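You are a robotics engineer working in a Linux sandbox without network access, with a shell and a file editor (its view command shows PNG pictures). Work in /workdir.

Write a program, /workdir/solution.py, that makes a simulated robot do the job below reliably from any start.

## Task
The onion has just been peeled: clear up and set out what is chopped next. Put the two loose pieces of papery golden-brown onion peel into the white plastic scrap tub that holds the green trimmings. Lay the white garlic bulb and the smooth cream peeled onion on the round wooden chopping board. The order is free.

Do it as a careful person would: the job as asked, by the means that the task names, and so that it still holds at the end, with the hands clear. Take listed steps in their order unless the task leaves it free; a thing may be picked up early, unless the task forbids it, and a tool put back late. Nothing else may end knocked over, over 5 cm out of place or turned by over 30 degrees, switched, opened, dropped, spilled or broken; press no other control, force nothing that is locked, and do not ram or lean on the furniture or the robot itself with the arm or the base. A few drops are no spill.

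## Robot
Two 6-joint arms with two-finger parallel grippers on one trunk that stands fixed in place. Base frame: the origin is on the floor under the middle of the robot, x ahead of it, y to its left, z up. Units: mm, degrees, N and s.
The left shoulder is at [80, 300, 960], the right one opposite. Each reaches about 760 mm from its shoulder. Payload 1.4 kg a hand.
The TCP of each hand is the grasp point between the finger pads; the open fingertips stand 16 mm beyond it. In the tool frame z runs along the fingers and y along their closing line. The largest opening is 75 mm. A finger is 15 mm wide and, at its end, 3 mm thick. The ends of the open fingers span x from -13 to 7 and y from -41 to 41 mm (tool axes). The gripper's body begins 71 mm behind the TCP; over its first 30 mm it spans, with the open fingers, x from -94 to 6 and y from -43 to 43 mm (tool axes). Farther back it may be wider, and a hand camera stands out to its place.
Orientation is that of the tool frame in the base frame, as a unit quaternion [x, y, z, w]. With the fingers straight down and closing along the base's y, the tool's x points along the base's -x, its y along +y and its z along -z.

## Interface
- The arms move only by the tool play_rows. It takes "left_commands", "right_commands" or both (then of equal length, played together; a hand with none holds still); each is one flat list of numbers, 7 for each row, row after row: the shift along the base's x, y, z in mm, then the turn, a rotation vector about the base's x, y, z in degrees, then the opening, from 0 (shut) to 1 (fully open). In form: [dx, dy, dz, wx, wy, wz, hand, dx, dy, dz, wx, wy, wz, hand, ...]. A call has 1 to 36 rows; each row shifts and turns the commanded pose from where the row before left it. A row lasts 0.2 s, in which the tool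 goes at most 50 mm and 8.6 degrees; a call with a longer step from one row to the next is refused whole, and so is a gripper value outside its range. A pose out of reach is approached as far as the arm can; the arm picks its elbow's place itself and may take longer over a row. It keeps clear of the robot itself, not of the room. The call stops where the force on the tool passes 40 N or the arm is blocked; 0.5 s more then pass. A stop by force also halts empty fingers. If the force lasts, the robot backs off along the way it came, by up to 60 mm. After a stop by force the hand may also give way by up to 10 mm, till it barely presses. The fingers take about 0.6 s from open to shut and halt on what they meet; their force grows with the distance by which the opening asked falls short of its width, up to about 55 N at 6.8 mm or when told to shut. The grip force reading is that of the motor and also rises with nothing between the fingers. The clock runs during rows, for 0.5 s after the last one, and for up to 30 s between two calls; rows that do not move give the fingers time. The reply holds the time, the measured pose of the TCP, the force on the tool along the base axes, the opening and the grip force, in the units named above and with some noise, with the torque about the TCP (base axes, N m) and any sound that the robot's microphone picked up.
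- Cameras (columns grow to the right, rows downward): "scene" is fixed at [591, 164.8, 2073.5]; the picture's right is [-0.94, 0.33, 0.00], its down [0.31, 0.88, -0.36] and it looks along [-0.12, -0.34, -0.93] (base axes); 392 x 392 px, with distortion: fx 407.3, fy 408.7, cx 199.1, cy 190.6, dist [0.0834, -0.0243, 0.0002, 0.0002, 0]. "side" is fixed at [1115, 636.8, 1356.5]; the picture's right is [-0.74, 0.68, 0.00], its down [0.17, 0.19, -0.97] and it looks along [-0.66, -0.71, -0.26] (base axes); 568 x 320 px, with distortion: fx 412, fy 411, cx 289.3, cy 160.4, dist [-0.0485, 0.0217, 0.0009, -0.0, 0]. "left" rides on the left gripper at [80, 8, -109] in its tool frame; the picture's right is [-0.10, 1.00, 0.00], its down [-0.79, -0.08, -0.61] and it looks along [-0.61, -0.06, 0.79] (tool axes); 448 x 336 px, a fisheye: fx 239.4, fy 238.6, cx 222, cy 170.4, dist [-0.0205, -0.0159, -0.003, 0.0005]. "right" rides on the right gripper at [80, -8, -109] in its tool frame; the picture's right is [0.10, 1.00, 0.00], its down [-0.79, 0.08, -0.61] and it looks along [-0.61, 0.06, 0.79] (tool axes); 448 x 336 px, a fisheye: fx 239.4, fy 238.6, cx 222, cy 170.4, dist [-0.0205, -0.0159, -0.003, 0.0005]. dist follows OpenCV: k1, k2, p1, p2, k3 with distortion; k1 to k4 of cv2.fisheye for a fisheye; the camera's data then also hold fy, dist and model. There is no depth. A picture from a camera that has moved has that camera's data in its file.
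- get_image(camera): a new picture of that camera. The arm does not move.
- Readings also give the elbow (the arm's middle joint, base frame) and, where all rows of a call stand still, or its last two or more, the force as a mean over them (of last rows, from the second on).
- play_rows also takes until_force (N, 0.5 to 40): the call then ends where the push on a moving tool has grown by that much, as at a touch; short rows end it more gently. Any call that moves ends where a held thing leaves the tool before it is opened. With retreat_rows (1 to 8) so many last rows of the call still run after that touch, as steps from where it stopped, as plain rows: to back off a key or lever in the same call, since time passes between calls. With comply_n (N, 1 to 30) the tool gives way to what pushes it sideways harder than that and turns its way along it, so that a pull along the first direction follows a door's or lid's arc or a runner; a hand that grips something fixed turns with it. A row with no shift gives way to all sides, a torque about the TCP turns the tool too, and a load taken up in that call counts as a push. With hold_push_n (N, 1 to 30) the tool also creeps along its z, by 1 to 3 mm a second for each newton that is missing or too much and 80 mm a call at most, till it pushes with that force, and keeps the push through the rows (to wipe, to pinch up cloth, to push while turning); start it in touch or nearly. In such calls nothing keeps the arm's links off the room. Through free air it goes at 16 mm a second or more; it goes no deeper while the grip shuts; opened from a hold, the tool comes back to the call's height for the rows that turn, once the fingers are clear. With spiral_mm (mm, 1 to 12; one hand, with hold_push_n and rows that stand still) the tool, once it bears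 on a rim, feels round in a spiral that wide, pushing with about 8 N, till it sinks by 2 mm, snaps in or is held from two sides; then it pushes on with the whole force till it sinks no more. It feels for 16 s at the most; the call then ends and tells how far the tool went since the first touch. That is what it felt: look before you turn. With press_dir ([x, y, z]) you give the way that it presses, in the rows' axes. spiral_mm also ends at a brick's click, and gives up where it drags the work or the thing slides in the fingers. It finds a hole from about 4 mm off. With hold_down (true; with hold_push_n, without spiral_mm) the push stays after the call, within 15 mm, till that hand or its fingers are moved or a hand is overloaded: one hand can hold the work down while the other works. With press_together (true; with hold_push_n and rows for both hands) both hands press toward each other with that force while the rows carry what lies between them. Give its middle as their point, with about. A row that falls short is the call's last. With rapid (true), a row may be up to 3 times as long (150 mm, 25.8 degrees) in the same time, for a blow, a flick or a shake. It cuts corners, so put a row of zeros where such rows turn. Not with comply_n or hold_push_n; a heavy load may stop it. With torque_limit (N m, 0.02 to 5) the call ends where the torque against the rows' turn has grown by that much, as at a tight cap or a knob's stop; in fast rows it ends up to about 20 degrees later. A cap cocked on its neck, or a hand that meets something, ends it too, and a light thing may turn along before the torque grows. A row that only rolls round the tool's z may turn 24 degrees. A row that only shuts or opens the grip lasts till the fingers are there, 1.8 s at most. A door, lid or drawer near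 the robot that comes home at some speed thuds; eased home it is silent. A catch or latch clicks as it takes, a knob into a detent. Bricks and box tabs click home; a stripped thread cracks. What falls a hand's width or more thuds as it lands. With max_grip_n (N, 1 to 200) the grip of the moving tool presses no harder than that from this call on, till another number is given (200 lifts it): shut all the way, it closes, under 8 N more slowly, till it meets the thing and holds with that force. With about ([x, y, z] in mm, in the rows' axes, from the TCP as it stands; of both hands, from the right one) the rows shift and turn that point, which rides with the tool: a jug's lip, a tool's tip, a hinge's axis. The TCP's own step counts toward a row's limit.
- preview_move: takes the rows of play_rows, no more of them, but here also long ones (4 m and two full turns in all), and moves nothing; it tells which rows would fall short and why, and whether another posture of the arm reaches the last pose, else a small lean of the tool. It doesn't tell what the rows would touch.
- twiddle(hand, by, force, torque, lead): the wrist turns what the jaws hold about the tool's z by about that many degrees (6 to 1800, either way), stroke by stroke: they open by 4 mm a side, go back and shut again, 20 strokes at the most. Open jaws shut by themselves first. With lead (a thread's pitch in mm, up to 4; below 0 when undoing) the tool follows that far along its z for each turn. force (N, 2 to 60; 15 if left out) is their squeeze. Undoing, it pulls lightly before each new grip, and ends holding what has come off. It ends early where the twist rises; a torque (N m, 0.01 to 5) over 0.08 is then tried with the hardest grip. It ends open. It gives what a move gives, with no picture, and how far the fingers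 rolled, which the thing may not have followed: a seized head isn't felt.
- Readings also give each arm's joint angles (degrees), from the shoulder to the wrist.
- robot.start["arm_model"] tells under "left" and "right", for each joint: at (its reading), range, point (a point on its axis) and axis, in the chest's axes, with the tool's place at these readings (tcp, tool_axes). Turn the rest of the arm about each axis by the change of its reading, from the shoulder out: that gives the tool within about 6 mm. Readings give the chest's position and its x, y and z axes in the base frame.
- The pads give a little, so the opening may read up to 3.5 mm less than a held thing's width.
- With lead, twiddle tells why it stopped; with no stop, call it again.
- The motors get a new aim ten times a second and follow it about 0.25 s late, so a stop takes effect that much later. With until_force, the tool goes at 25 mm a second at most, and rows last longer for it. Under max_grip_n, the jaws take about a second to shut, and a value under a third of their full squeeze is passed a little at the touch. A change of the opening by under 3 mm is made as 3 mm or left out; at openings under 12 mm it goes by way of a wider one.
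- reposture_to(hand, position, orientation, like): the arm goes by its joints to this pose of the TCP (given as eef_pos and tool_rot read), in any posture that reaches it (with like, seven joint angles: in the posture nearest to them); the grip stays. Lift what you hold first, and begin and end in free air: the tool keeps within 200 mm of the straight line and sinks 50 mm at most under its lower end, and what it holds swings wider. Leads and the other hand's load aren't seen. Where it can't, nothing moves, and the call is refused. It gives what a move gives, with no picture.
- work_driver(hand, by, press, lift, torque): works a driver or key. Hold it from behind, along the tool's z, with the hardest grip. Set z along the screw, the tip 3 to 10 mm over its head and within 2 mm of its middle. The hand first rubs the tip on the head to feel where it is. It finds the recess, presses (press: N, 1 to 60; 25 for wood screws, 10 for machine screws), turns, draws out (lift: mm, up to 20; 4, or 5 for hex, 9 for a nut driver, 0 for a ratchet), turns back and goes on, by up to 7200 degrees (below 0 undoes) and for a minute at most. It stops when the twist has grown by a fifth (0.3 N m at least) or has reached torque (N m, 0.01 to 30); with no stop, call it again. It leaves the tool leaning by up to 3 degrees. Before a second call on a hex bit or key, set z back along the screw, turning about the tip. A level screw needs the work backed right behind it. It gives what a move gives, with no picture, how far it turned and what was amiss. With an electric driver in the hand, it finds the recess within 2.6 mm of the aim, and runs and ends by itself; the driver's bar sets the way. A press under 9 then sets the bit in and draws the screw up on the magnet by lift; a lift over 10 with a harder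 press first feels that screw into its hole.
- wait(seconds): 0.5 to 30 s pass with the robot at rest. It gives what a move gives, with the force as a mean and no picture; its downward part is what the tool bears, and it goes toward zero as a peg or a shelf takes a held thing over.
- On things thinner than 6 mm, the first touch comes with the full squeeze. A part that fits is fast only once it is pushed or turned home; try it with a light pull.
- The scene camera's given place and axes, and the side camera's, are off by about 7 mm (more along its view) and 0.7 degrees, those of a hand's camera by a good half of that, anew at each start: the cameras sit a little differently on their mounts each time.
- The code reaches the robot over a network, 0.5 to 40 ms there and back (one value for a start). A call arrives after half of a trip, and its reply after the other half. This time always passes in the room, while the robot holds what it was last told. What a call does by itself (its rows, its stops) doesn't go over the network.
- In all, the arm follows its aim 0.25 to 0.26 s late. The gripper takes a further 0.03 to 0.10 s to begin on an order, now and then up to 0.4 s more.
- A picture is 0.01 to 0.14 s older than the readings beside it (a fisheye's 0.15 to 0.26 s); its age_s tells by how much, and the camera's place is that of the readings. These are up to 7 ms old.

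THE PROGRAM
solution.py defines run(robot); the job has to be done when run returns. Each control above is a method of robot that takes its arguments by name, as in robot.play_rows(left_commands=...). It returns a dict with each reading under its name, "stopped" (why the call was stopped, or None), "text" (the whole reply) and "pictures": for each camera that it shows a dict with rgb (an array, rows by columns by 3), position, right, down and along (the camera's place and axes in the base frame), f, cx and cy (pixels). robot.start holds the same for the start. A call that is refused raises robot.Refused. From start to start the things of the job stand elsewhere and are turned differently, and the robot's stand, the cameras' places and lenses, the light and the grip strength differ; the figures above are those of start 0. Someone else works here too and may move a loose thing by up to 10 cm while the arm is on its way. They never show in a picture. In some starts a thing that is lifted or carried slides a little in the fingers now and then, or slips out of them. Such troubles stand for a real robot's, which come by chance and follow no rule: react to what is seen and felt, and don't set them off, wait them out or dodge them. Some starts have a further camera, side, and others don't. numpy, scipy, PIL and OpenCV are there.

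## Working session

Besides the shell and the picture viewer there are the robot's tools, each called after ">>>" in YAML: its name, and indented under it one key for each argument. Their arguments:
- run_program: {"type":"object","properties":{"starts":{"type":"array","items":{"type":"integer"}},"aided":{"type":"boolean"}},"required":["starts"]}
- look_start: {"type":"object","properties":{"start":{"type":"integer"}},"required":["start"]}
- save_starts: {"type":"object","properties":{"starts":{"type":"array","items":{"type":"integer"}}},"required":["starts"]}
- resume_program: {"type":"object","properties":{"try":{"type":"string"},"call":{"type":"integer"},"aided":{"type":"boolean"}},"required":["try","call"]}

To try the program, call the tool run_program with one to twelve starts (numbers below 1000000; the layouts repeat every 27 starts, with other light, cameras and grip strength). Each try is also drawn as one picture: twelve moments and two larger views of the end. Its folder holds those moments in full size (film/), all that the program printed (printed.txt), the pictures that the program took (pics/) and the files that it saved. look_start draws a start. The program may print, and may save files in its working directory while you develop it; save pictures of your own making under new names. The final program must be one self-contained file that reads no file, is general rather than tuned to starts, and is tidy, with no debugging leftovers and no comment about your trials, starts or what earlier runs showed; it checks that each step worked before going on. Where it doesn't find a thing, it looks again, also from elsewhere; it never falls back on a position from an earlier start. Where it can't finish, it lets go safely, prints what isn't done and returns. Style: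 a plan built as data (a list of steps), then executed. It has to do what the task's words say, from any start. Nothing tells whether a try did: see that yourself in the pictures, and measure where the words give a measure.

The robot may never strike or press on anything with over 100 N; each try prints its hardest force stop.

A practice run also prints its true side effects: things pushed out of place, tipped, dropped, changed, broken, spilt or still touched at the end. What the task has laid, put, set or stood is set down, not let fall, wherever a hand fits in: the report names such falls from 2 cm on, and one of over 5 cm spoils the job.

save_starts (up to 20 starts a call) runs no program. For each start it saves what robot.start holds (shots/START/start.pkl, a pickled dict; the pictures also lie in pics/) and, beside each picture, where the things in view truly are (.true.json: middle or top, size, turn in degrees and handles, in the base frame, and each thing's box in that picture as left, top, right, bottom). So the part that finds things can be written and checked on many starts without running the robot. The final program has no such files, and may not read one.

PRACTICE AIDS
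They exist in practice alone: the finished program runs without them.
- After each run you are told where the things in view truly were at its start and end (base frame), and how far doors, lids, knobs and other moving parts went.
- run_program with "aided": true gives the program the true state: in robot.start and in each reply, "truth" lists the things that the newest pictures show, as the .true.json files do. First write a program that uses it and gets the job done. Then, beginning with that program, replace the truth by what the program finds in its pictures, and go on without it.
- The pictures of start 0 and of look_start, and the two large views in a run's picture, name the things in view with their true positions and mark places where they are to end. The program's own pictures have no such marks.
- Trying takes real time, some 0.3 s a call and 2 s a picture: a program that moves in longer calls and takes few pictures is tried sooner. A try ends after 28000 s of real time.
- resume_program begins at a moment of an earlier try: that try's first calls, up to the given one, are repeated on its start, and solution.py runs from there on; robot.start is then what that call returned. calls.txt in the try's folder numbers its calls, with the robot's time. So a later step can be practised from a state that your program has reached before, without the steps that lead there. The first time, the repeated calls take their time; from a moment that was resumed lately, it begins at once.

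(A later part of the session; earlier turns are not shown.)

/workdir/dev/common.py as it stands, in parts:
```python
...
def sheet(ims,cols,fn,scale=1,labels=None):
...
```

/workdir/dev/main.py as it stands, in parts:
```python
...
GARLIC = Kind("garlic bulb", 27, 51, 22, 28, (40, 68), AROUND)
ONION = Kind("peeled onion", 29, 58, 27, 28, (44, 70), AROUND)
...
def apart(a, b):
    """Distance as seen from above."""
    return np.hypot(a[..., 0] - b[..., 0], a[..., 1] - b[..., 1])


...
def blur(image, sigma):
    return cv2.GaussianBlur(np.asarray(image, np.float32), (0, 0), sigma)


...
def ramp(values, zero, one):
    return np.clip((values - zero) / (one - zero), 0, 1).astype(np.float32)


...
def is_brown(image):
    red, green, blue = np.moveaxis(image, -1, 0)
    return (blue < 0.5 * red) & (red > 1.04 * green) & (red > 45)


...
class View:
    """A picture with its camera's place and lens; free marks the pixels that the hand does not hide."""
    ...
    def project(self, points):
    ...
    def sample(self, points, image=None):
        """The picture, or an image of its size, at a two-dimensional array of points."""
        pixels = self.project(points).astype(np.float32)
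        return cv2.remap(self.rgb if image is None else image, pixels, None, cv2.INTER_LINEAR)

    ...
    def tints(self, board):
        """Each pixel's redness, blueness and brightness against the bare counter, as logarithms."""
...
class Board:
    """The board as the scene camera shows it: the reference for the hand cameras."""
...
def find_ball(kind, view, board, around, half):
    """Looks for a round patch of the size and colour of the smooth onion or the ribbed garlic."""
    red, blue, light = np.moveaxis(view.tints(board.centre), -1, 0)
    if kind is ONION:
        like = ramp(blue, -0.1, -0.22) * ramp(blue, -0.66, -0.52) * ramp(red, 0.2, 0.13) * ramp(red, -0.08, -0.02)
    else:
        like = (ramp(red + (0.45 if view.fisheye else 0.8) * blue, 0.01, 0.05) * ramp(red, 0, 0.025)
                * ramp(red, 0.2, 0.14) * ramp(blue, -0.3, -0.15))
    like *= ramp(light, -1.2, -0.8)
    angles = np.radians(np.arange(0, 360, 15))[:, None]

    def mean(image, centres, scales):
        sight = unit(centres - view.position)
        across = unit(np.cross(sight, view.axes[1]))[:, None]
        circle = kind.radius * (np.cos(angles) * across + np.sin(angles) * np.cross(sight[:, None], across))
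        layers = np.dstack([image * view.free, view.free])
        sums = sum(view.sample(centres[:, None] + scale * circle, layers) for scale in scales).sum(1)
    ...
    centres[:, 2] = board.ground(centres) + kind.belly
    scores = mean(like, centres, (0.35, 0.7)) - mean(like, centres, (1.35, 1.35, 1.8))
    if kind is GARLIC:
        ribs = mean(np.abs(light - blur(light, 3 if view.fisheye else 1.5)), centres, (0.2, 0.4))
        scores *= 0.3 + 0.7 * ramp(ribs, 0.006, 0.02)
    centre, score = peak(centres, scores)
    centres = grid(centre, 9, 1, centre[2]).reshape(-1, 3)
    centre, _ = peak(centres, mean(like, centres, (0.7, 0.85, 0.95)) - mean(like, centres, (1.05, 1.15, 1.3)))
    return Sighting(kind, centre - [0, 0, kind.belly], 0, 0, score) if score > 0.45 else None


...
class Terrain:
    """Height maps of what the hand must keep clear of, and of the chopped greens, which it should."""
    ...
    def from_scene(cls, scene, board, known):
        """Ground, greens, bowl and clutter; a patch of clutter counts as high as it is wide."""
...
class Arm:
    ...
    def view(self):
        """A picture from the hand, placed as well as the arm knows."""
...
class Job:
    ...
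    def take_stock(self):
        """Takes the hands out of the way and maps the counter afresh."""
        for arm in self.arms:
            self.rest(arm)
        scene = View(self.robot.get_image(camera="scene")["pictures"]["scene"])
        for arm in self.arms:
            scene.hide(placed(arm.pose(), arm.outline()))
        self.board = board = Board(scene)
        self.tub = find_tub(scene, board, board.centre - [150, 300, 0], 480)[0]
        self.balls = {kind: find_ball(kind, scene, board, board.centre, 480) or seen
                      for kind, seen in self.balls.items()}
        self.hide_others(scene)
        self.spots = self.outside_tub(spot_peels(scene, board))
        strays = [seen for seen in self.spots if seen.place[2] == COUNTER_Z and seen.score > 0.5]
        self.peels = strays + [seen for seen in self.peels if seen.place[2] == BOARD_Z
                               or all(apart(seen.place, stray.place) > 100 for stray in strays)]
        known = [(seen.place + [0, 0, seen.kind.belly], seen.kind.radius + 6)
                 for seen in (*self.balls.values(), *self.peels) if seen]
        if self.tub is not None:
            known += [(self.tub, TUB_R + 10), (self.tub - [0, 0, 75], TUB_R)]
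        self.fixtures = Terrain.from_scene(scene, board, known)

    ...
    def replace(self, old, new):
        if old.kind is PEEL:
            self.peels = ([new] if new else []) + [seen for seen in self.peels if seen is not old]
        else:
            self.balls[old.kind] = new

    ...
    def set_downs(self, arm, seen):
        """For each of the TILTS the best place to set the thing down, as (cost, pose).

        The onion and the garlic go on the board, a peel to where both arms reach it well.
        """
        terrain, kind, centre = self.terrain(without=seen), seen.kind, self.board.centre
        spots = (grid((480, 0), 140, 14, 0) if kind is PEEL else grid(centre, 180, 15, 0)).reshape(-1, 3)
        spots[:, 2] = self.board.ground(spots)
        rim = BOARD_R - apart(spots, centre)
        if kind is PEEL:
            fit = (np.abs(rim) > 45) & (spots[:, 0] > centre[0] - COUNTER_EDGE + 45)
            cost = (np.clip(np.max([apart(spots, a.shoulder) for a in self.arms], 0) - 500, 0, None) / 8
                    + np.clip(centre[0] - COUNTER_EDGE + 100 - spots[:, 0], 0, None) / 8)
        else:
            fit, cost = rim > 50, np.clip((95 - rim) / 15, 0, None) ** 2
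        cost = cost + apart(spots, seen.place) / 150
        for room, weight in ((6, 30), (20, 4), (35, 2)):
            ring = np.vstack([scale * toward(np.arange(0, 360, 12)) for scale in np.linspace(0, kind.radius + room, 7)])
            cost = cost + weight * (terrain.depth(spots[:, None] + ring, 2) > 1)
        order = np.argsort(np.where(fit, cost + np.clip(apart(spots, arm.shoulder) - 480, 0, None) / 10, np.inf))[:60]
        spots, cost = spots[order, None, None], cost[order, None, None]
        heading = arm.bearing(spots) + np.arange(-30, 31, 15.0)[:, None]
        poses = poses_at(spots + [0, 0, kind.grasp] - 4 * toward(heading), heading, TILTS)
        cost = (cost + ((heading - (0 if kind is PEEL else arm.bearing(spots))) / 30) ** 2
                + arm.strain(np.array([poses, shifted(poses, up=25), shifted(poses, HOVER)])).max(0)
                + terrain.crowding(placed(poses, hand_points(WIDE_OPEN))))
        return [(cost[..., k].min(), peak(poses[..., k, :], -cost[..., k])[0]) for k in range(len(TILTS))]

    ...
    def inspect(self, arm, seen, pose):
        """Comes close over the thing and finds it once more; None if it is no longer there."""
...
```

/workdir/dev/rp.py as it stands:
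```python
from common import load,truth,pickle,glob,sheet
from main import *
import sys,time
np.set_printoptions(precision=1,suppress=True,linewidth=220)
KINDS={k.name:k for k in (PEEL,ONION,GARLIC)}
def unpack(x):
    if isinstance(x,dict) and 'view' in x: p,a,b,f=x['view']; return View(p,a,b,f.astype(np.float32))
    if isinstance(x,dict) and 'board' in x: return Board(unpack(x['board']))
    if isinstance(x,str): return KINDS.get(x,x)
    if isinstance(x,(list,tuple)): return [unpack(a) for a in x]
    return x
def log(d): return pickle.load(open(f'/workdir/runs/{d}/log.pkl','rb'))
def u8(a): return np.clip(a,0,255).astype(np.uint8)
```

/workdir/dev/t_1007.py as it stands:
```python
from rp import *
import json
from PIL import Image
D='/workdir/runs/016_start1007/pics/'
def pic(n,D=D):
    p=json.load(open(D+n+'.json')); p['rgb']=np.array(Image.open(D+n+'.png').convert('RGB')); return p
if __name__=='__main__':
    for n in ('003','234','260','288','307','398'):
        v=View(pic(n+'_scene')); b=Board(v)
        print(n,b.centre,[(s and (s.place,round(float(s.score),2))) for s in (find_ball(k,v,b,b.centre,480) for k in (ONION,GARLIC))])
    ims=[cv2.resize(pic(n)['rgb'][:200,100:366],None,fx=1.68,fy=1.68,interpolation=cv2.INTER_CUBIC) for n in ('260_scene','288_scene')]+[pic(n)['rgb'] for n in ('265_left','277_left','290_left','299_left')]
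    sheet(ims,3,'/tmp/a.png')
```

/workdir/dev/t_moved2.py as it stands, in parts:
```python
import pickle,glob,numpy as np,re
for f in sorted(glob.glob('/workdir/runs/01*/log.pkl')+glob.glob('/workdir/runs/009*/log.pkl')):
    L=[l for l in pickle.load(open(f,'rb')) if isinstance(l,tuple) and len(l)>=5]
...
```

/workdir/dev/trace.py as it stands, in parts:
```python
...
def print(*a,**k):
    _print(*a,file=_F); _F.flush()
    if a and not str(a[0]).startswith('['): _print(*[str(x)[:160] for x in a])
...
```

View /tmp/a.png

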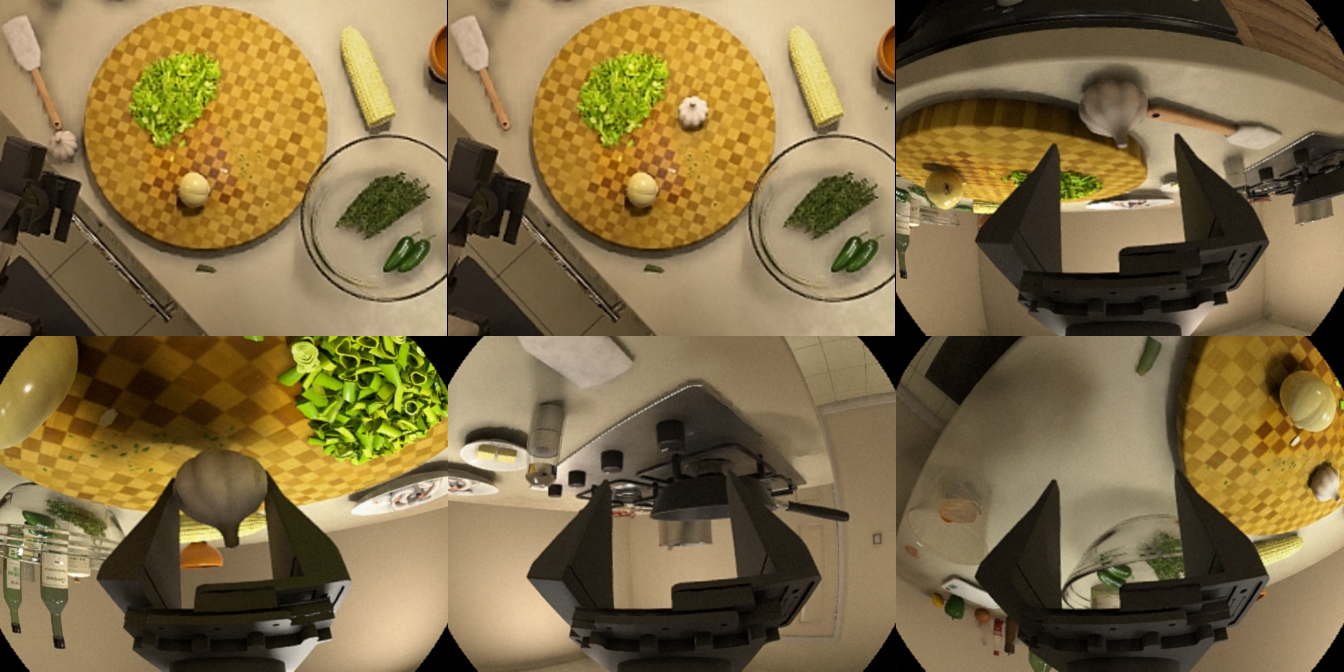

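```bash
cd /workdir/dev; cat > t_1007b.py <<'E'
from t_1007 import *
import os
v=View(pic('288_scene')); b=Board(v)
print(find_ball(GARLIC,v,b,np.array([673,320,0]),40))
t=v.tints(b.centre)
for P in ([673,320,965],[451,835,932]):
    c,r=np.round(v.project(np.array(P,float))).astype(int); print(P,c,r); np.set_printoptions(precision=2)
    print(t[r,max(c-5,0):c+6].T)
# all final scene pictures: score of the true balls
for d in sorted(glob.glob('/workdir/runs/016_*')):
    f=sorted(glob.glob(d+'/pics/*_scene.png'))[-1]; v=View(pic(os.path.basename(f)[:-4],d+'/pics/')); b=Board(v)
    print(d[-4:],[(s and (np.round(s.place-b.centre)[:2].tolist(),round(float(s.score),2))) for s in (find_ball(k,v,b,b.centre,480) for k in (ONION,GARLIC))])
v=View(pic('260_scene')); b=Board(v)
T=Terrain.from_scene(v,b,[])
i,j=np.round((T.points[0,0,:2]-b.centre[:2])/2).astype(int); s=np.s_[i-140:i+140,j-140:j+140]
sheet([u8(v.sample(T.points+[0,0,30])[s]),u8(np.dstack([(T.heights[s]-910)*3,T.greens[s]*9+60*(T.greens[s]>0),T.heights[s]*0]))],2,'/tmp/a.png',1.5)
E
python3 t_1007b.py
```

```text
None
[673, 320, 965] 246 65
[[-0.01 -0.    0.01  0.02  0.02  0.01 -0.   -0.02 -0.03 -0.03 -0.03]
 [ 0.07  0.06  0.05  0.04  0.04  0.06  0.07  0.09  0.1   0.1   0.1 ]
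 [ 0.35  0.31  0.25  0.19  0.16  0.2   0.28  0.35  0.38  0.38  0.38]]
[451, 835, 932] 83 -2
[[ 0.13  0.09  0.06  0.06  0.07  0.08  0.09  0.09  0.08  0.09  0.1 ]
 [-0.05  0.01  0.03 -0.01 -0.07 -0.08 -0.06 -0.05 -0.06 -0.07 -0.06]
 [-1.65 -1.4  -1.26 -1.38 -1.56 -1.62 -1.64 -1.66 -1.67 -1.66 -1.66]]
1000 [([-102.0, -74.0], 0.97), ([-143.0, 11.0], 0.76)]
1001 [([-102.0, -77.0], 0.98), ([-144.0, 15.0], 0.83)]
1002 [([-89.0, -106.0], 1.0), ([-126.0, -18.0], 0.86)]
1003 [([-102.0, -77.0], 0.97), ([-143.0, 17.0], 0.87)]
1004 [([-87.0, -90.0], 0.95), ([-143.0, -3.0], 0.97)]
1005 [([-86.0, -101.0], 0.75), ([-129.0, -14.0], 0.72)]
1006 [([-86.0, -101.0], 0.94), ([-130.0, -18.0], 1.0)]
1007 [([-100.0, -76.0], 0.96), ([-153.0, 477.0], 0.6)]
1008 [([-131.0, -31.0], 1.0), ([-149.0, 57.0], 0.99)]
1009 [([-99.0, -77.0], 0.97), ([-145.0, 11.0], 0.85)]
1010 [([-102.0, -75.0], 0.95), ([-148.0, 15.0], 0.87)]
1011 [([-87.0, -101.0], 0.98), ([-130.0, -17.0], 0.91)]
```

View /tmp/a.png

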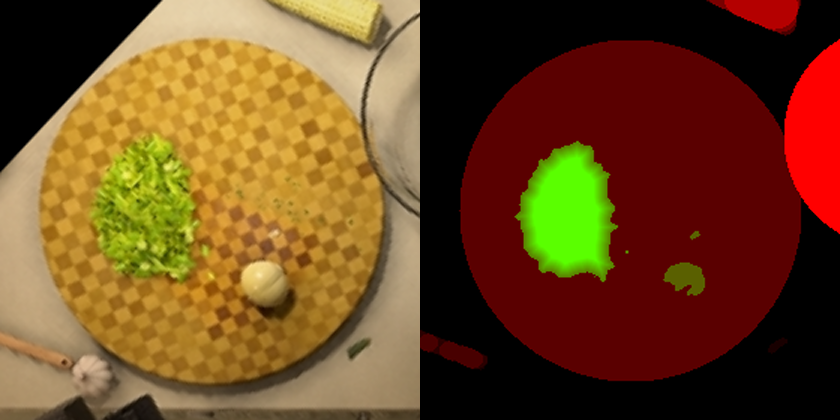

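```bash
cd /workdir; cp dev/main.py dev/main_v4.py; python3 - <<'E'
p='dev/main.py'; s=open(p).read()
def rep(a,b,n=1):
    global s
    assert s.count(a)==n,(a,s.count(a)); s=s.replace(a,b)
rep('''        like = (ramp(red + (0.45 if view.fisheye else 0.8) * blue, 0.01, 0.05) * ramp(red, 0, 0.025)
                * ramp(red, 0.2, 0.14) * ramp(blue, -0.3, -0.15))
''','''        rosy = ramp(red + (0.45 if view.fisheye else 0.8) * blue, 0.01, 0.05) * ramp(red, 0, 0.025)
        amid_wood = ramp(blur(is_brown(view.rgb), 40 if view.fisheye else 12), 0.4, 0.6) * ramp(blue, -0.1, -0.03)
        like = np.maximum(rosy, amid_wood) * ramp(red, 0.2, 0.14) * ramp(blue, -0.3, -0.15)
''')
rep('''        self.balls = {kind: find_ball(kind, scene, board, board.centre, 480) or seen
                      for kind, seen in self.balls.items()}
''','''        for kind, seen in self.balls.items():
            around, half = (seen.place, 130) if seen else (board.centre, 480)
            self.balls[kind] = find_ball(kind, scene, board, around, half) or seen
''')
rep('''            fit, cost = rim > 50, np.clip((95 - rim) / 15, 0, None) ** 2
''','''            fit = rim > 50
            cost = np.clip((95 - rim) / 15, 0, None) ** 2 + np.clip(apart(spots, arm.shoulder) - 520, 0, None) / 15
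''')
open(p,'w').write(s)
E
awk 'length>120{print FILENAME": "FNR}' dev/main.py; cd dev; cat > t_ballreg.py <<'E'
from t_1007 import *
import main_v4 as old, os
def f(s): return None if s is None else (np.round(s.place[:2]).tolist(),round(float(s.score),2))
def cmp(tag,v,b,around,half,always=False):
    a,n=old.find_ball(old.GARLIC,v,b,around,half),find_ball(GARLIC,v,b,around,half)
    if always or (a is None)!=(n is None) or (a and (apart(a.place,n.place)>2.5 or n.score<a.score-0.08)): print(tag,f(a),f(n))
    return n.score if n else 0
v=View(pic('288_scene')); b=Board(v); cmp('1007',v,b,b.centre,480,True); cmp('1007 hand',View(pic('299_left')),b,np.array([660,320,0]),130,True)
S=[]
for d in sorted(glob.glob('/workdir/runs/016_*')):
    for g in sorted(glob.glob(d+'/pics/*_scene.png'))[-2:]:
        v=View(pic(os.path.basename(g)[:-4],d+'/pics/')); b=Board(v); S.append(cmp(g[-30:],v,b,b.centre,480))
print('finals min',np.sort(S)[:4])
S=[];H=[]
for d in sorted(glob.glob('/workdir/runs/01[1-5]_*')):
    L=[l for l in log(os.path.basename(d)) if l[0]=='find_ball' and l[2][0]=='garlic bulb']
    sc=[l for l in L if l[2][1]['view'][0].get('model')!='fisheye']; ha=[l for l in L if l[2][1]['view'][0].get('model')=='fisheye']
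    for l in [sc[0],sc[-1]]+ha:
        k,v,b,around,half=unpack(l[2]); (H if v.fisheye else S).append(cmp('%s %d'%(d[-12:],l[1]),v,b,np.array(around),half))
print(len(S),np.round(np.sort(S)[:5],2).tolist(),len(H),np.round(np.sort(H)[:5],2).tolist())
E
time python3 t_ballreg.py
```

```text
1007 ([451.0, 837.0], 0.64) ([672.0, 320.0], 0.98)
1007 hand None ([673.0, 318.0], 0.81)
6_start1005/pics/172_scene.png ([484.0, 423.0], 0.74) ([501.0, 82.0], 1.0)
6_start1007/pics/383_scene.png ([450.0, 837.0], 0.63) ([672.0, 320.0], 0.98)
6_start1007/pics/398_scene.png ([451.0, 831.0], 0.6) ([672.0, 320.0], 0.98)
finals min [0.8 0.9 0.9 0.9]
011_start115 125 ([354.0, 306.0], 0.76) ([357.0, 305.0], 0.76)
011_start122 230 ([493.0, 299.0], 0.89) ([491.0, 295.0], 0.99)
012_start126 231 ([513.0, 280.0], 0.82) ([514.0, 285.0], 0.93)
013_start136 232 ([487.0, 396.0], 0.79) ([485.0, 398.0], 0.99)
66 [0.5899999737739563, 0.6899999976158142, 0.7599999904632568, 0.7599999904632568, 0.8299999833106995] 86 [0.0, 0.0, 0.0, 0.0, 0.56]
real	0m58.436s
user	0m53.238s
sys	0m6.841s
```

```bash
cd /workdir/dev; cat > t_spat.py <<'E'
from t_1007 import *
import os,inspect,main
src=inspect.getsource(find_ball).replace('score > 0.45','True'); exec(src,main.__dict__); fb=main.find_ball
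rows=[];hand=[]
for d in sorted(glob.glob('/workdir/runs/01[0-6]_*')):
    g=sorted(glob.glob(d+'/pics/*_scene.png'))[1]; v=View(pic(os.path.basename(g)[:-4],d+'/pics/')); b=Board(v)
    a=fb(GARLIC,v,b,b.centre+[-216,160,0],30); s=fb(GARLIC,v,b,b.centre+[-150,350,0],80)
    rows.append((round(float(a.score-s.score),2),round(float(a.score),2),round(float(s.score),2),d[-13:]))
    if os.path.exists(d+'/log.pkl') and '015_' not in d:
        L=[l for l in log(os.path.basename(d)) if l[0]=='find_ball' and l[2][0]=='garlic bulb' and l[2][1]['view'][0].get('model')=='fisheye']
        k,v,b,around,half=unpack(L[0][2]); s=fb(GARLIC,v,b,b.centre+[-150,350,0],80); hand.append((round(float(s.score),2),d[-13:]))
print(len(rows),sorted(rows)[:8]); print(sorted(hand)[::-1][:5])
D='/workdir/runs/016_start1005/pics/'; b=Board(View(pic('172_scene',D)))
N=[os.path.basename(g)[:-4] for g in sorted(glob.glob(D+'*.png'))]; n=N[N.index('172_scene')+1]
s=fb(GARLIC,View(pic(n,D)),b,np.array([484,423,0]),130); print(n,s.place,s.score)
E
time python3 t_spat.py
```

```text
49 [(-0.1, 0.31, 0.41, '/010_start116'), (0.16, 0.67, 0.51, '/013_start133'), (0.19, 0.59, 0.4, '/015_start116'), (0.24, 0.83, 0.59, '/015_start118'), (0.24, 0.9, 0.65, '016_start1006'), (0.24, 0.92, 0.68, '/011_start115'), (0.25, 0.86, 0.62, '016_start1004'), (0.26, 0.84, 0.57, '/012_start128')]
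[(0.34, '/011_start122'), (0.33, '/014_start135'), (0.32, '/010_start117'), (0.29, '/013_start135'), (0.29, '/012_start131')]
174_left [455. 387. 910.] 0.19909362
real	0m12.041s
user	0m11.420s
sys	0m0.868s
```

```bash
cd /workdir; cp dev/main.py solution.py; python3 -B -c "import solution"; md5sum solution.py
```

```text
cad85eb77d2fb8bc576c730af2b9876c  solution.py
```

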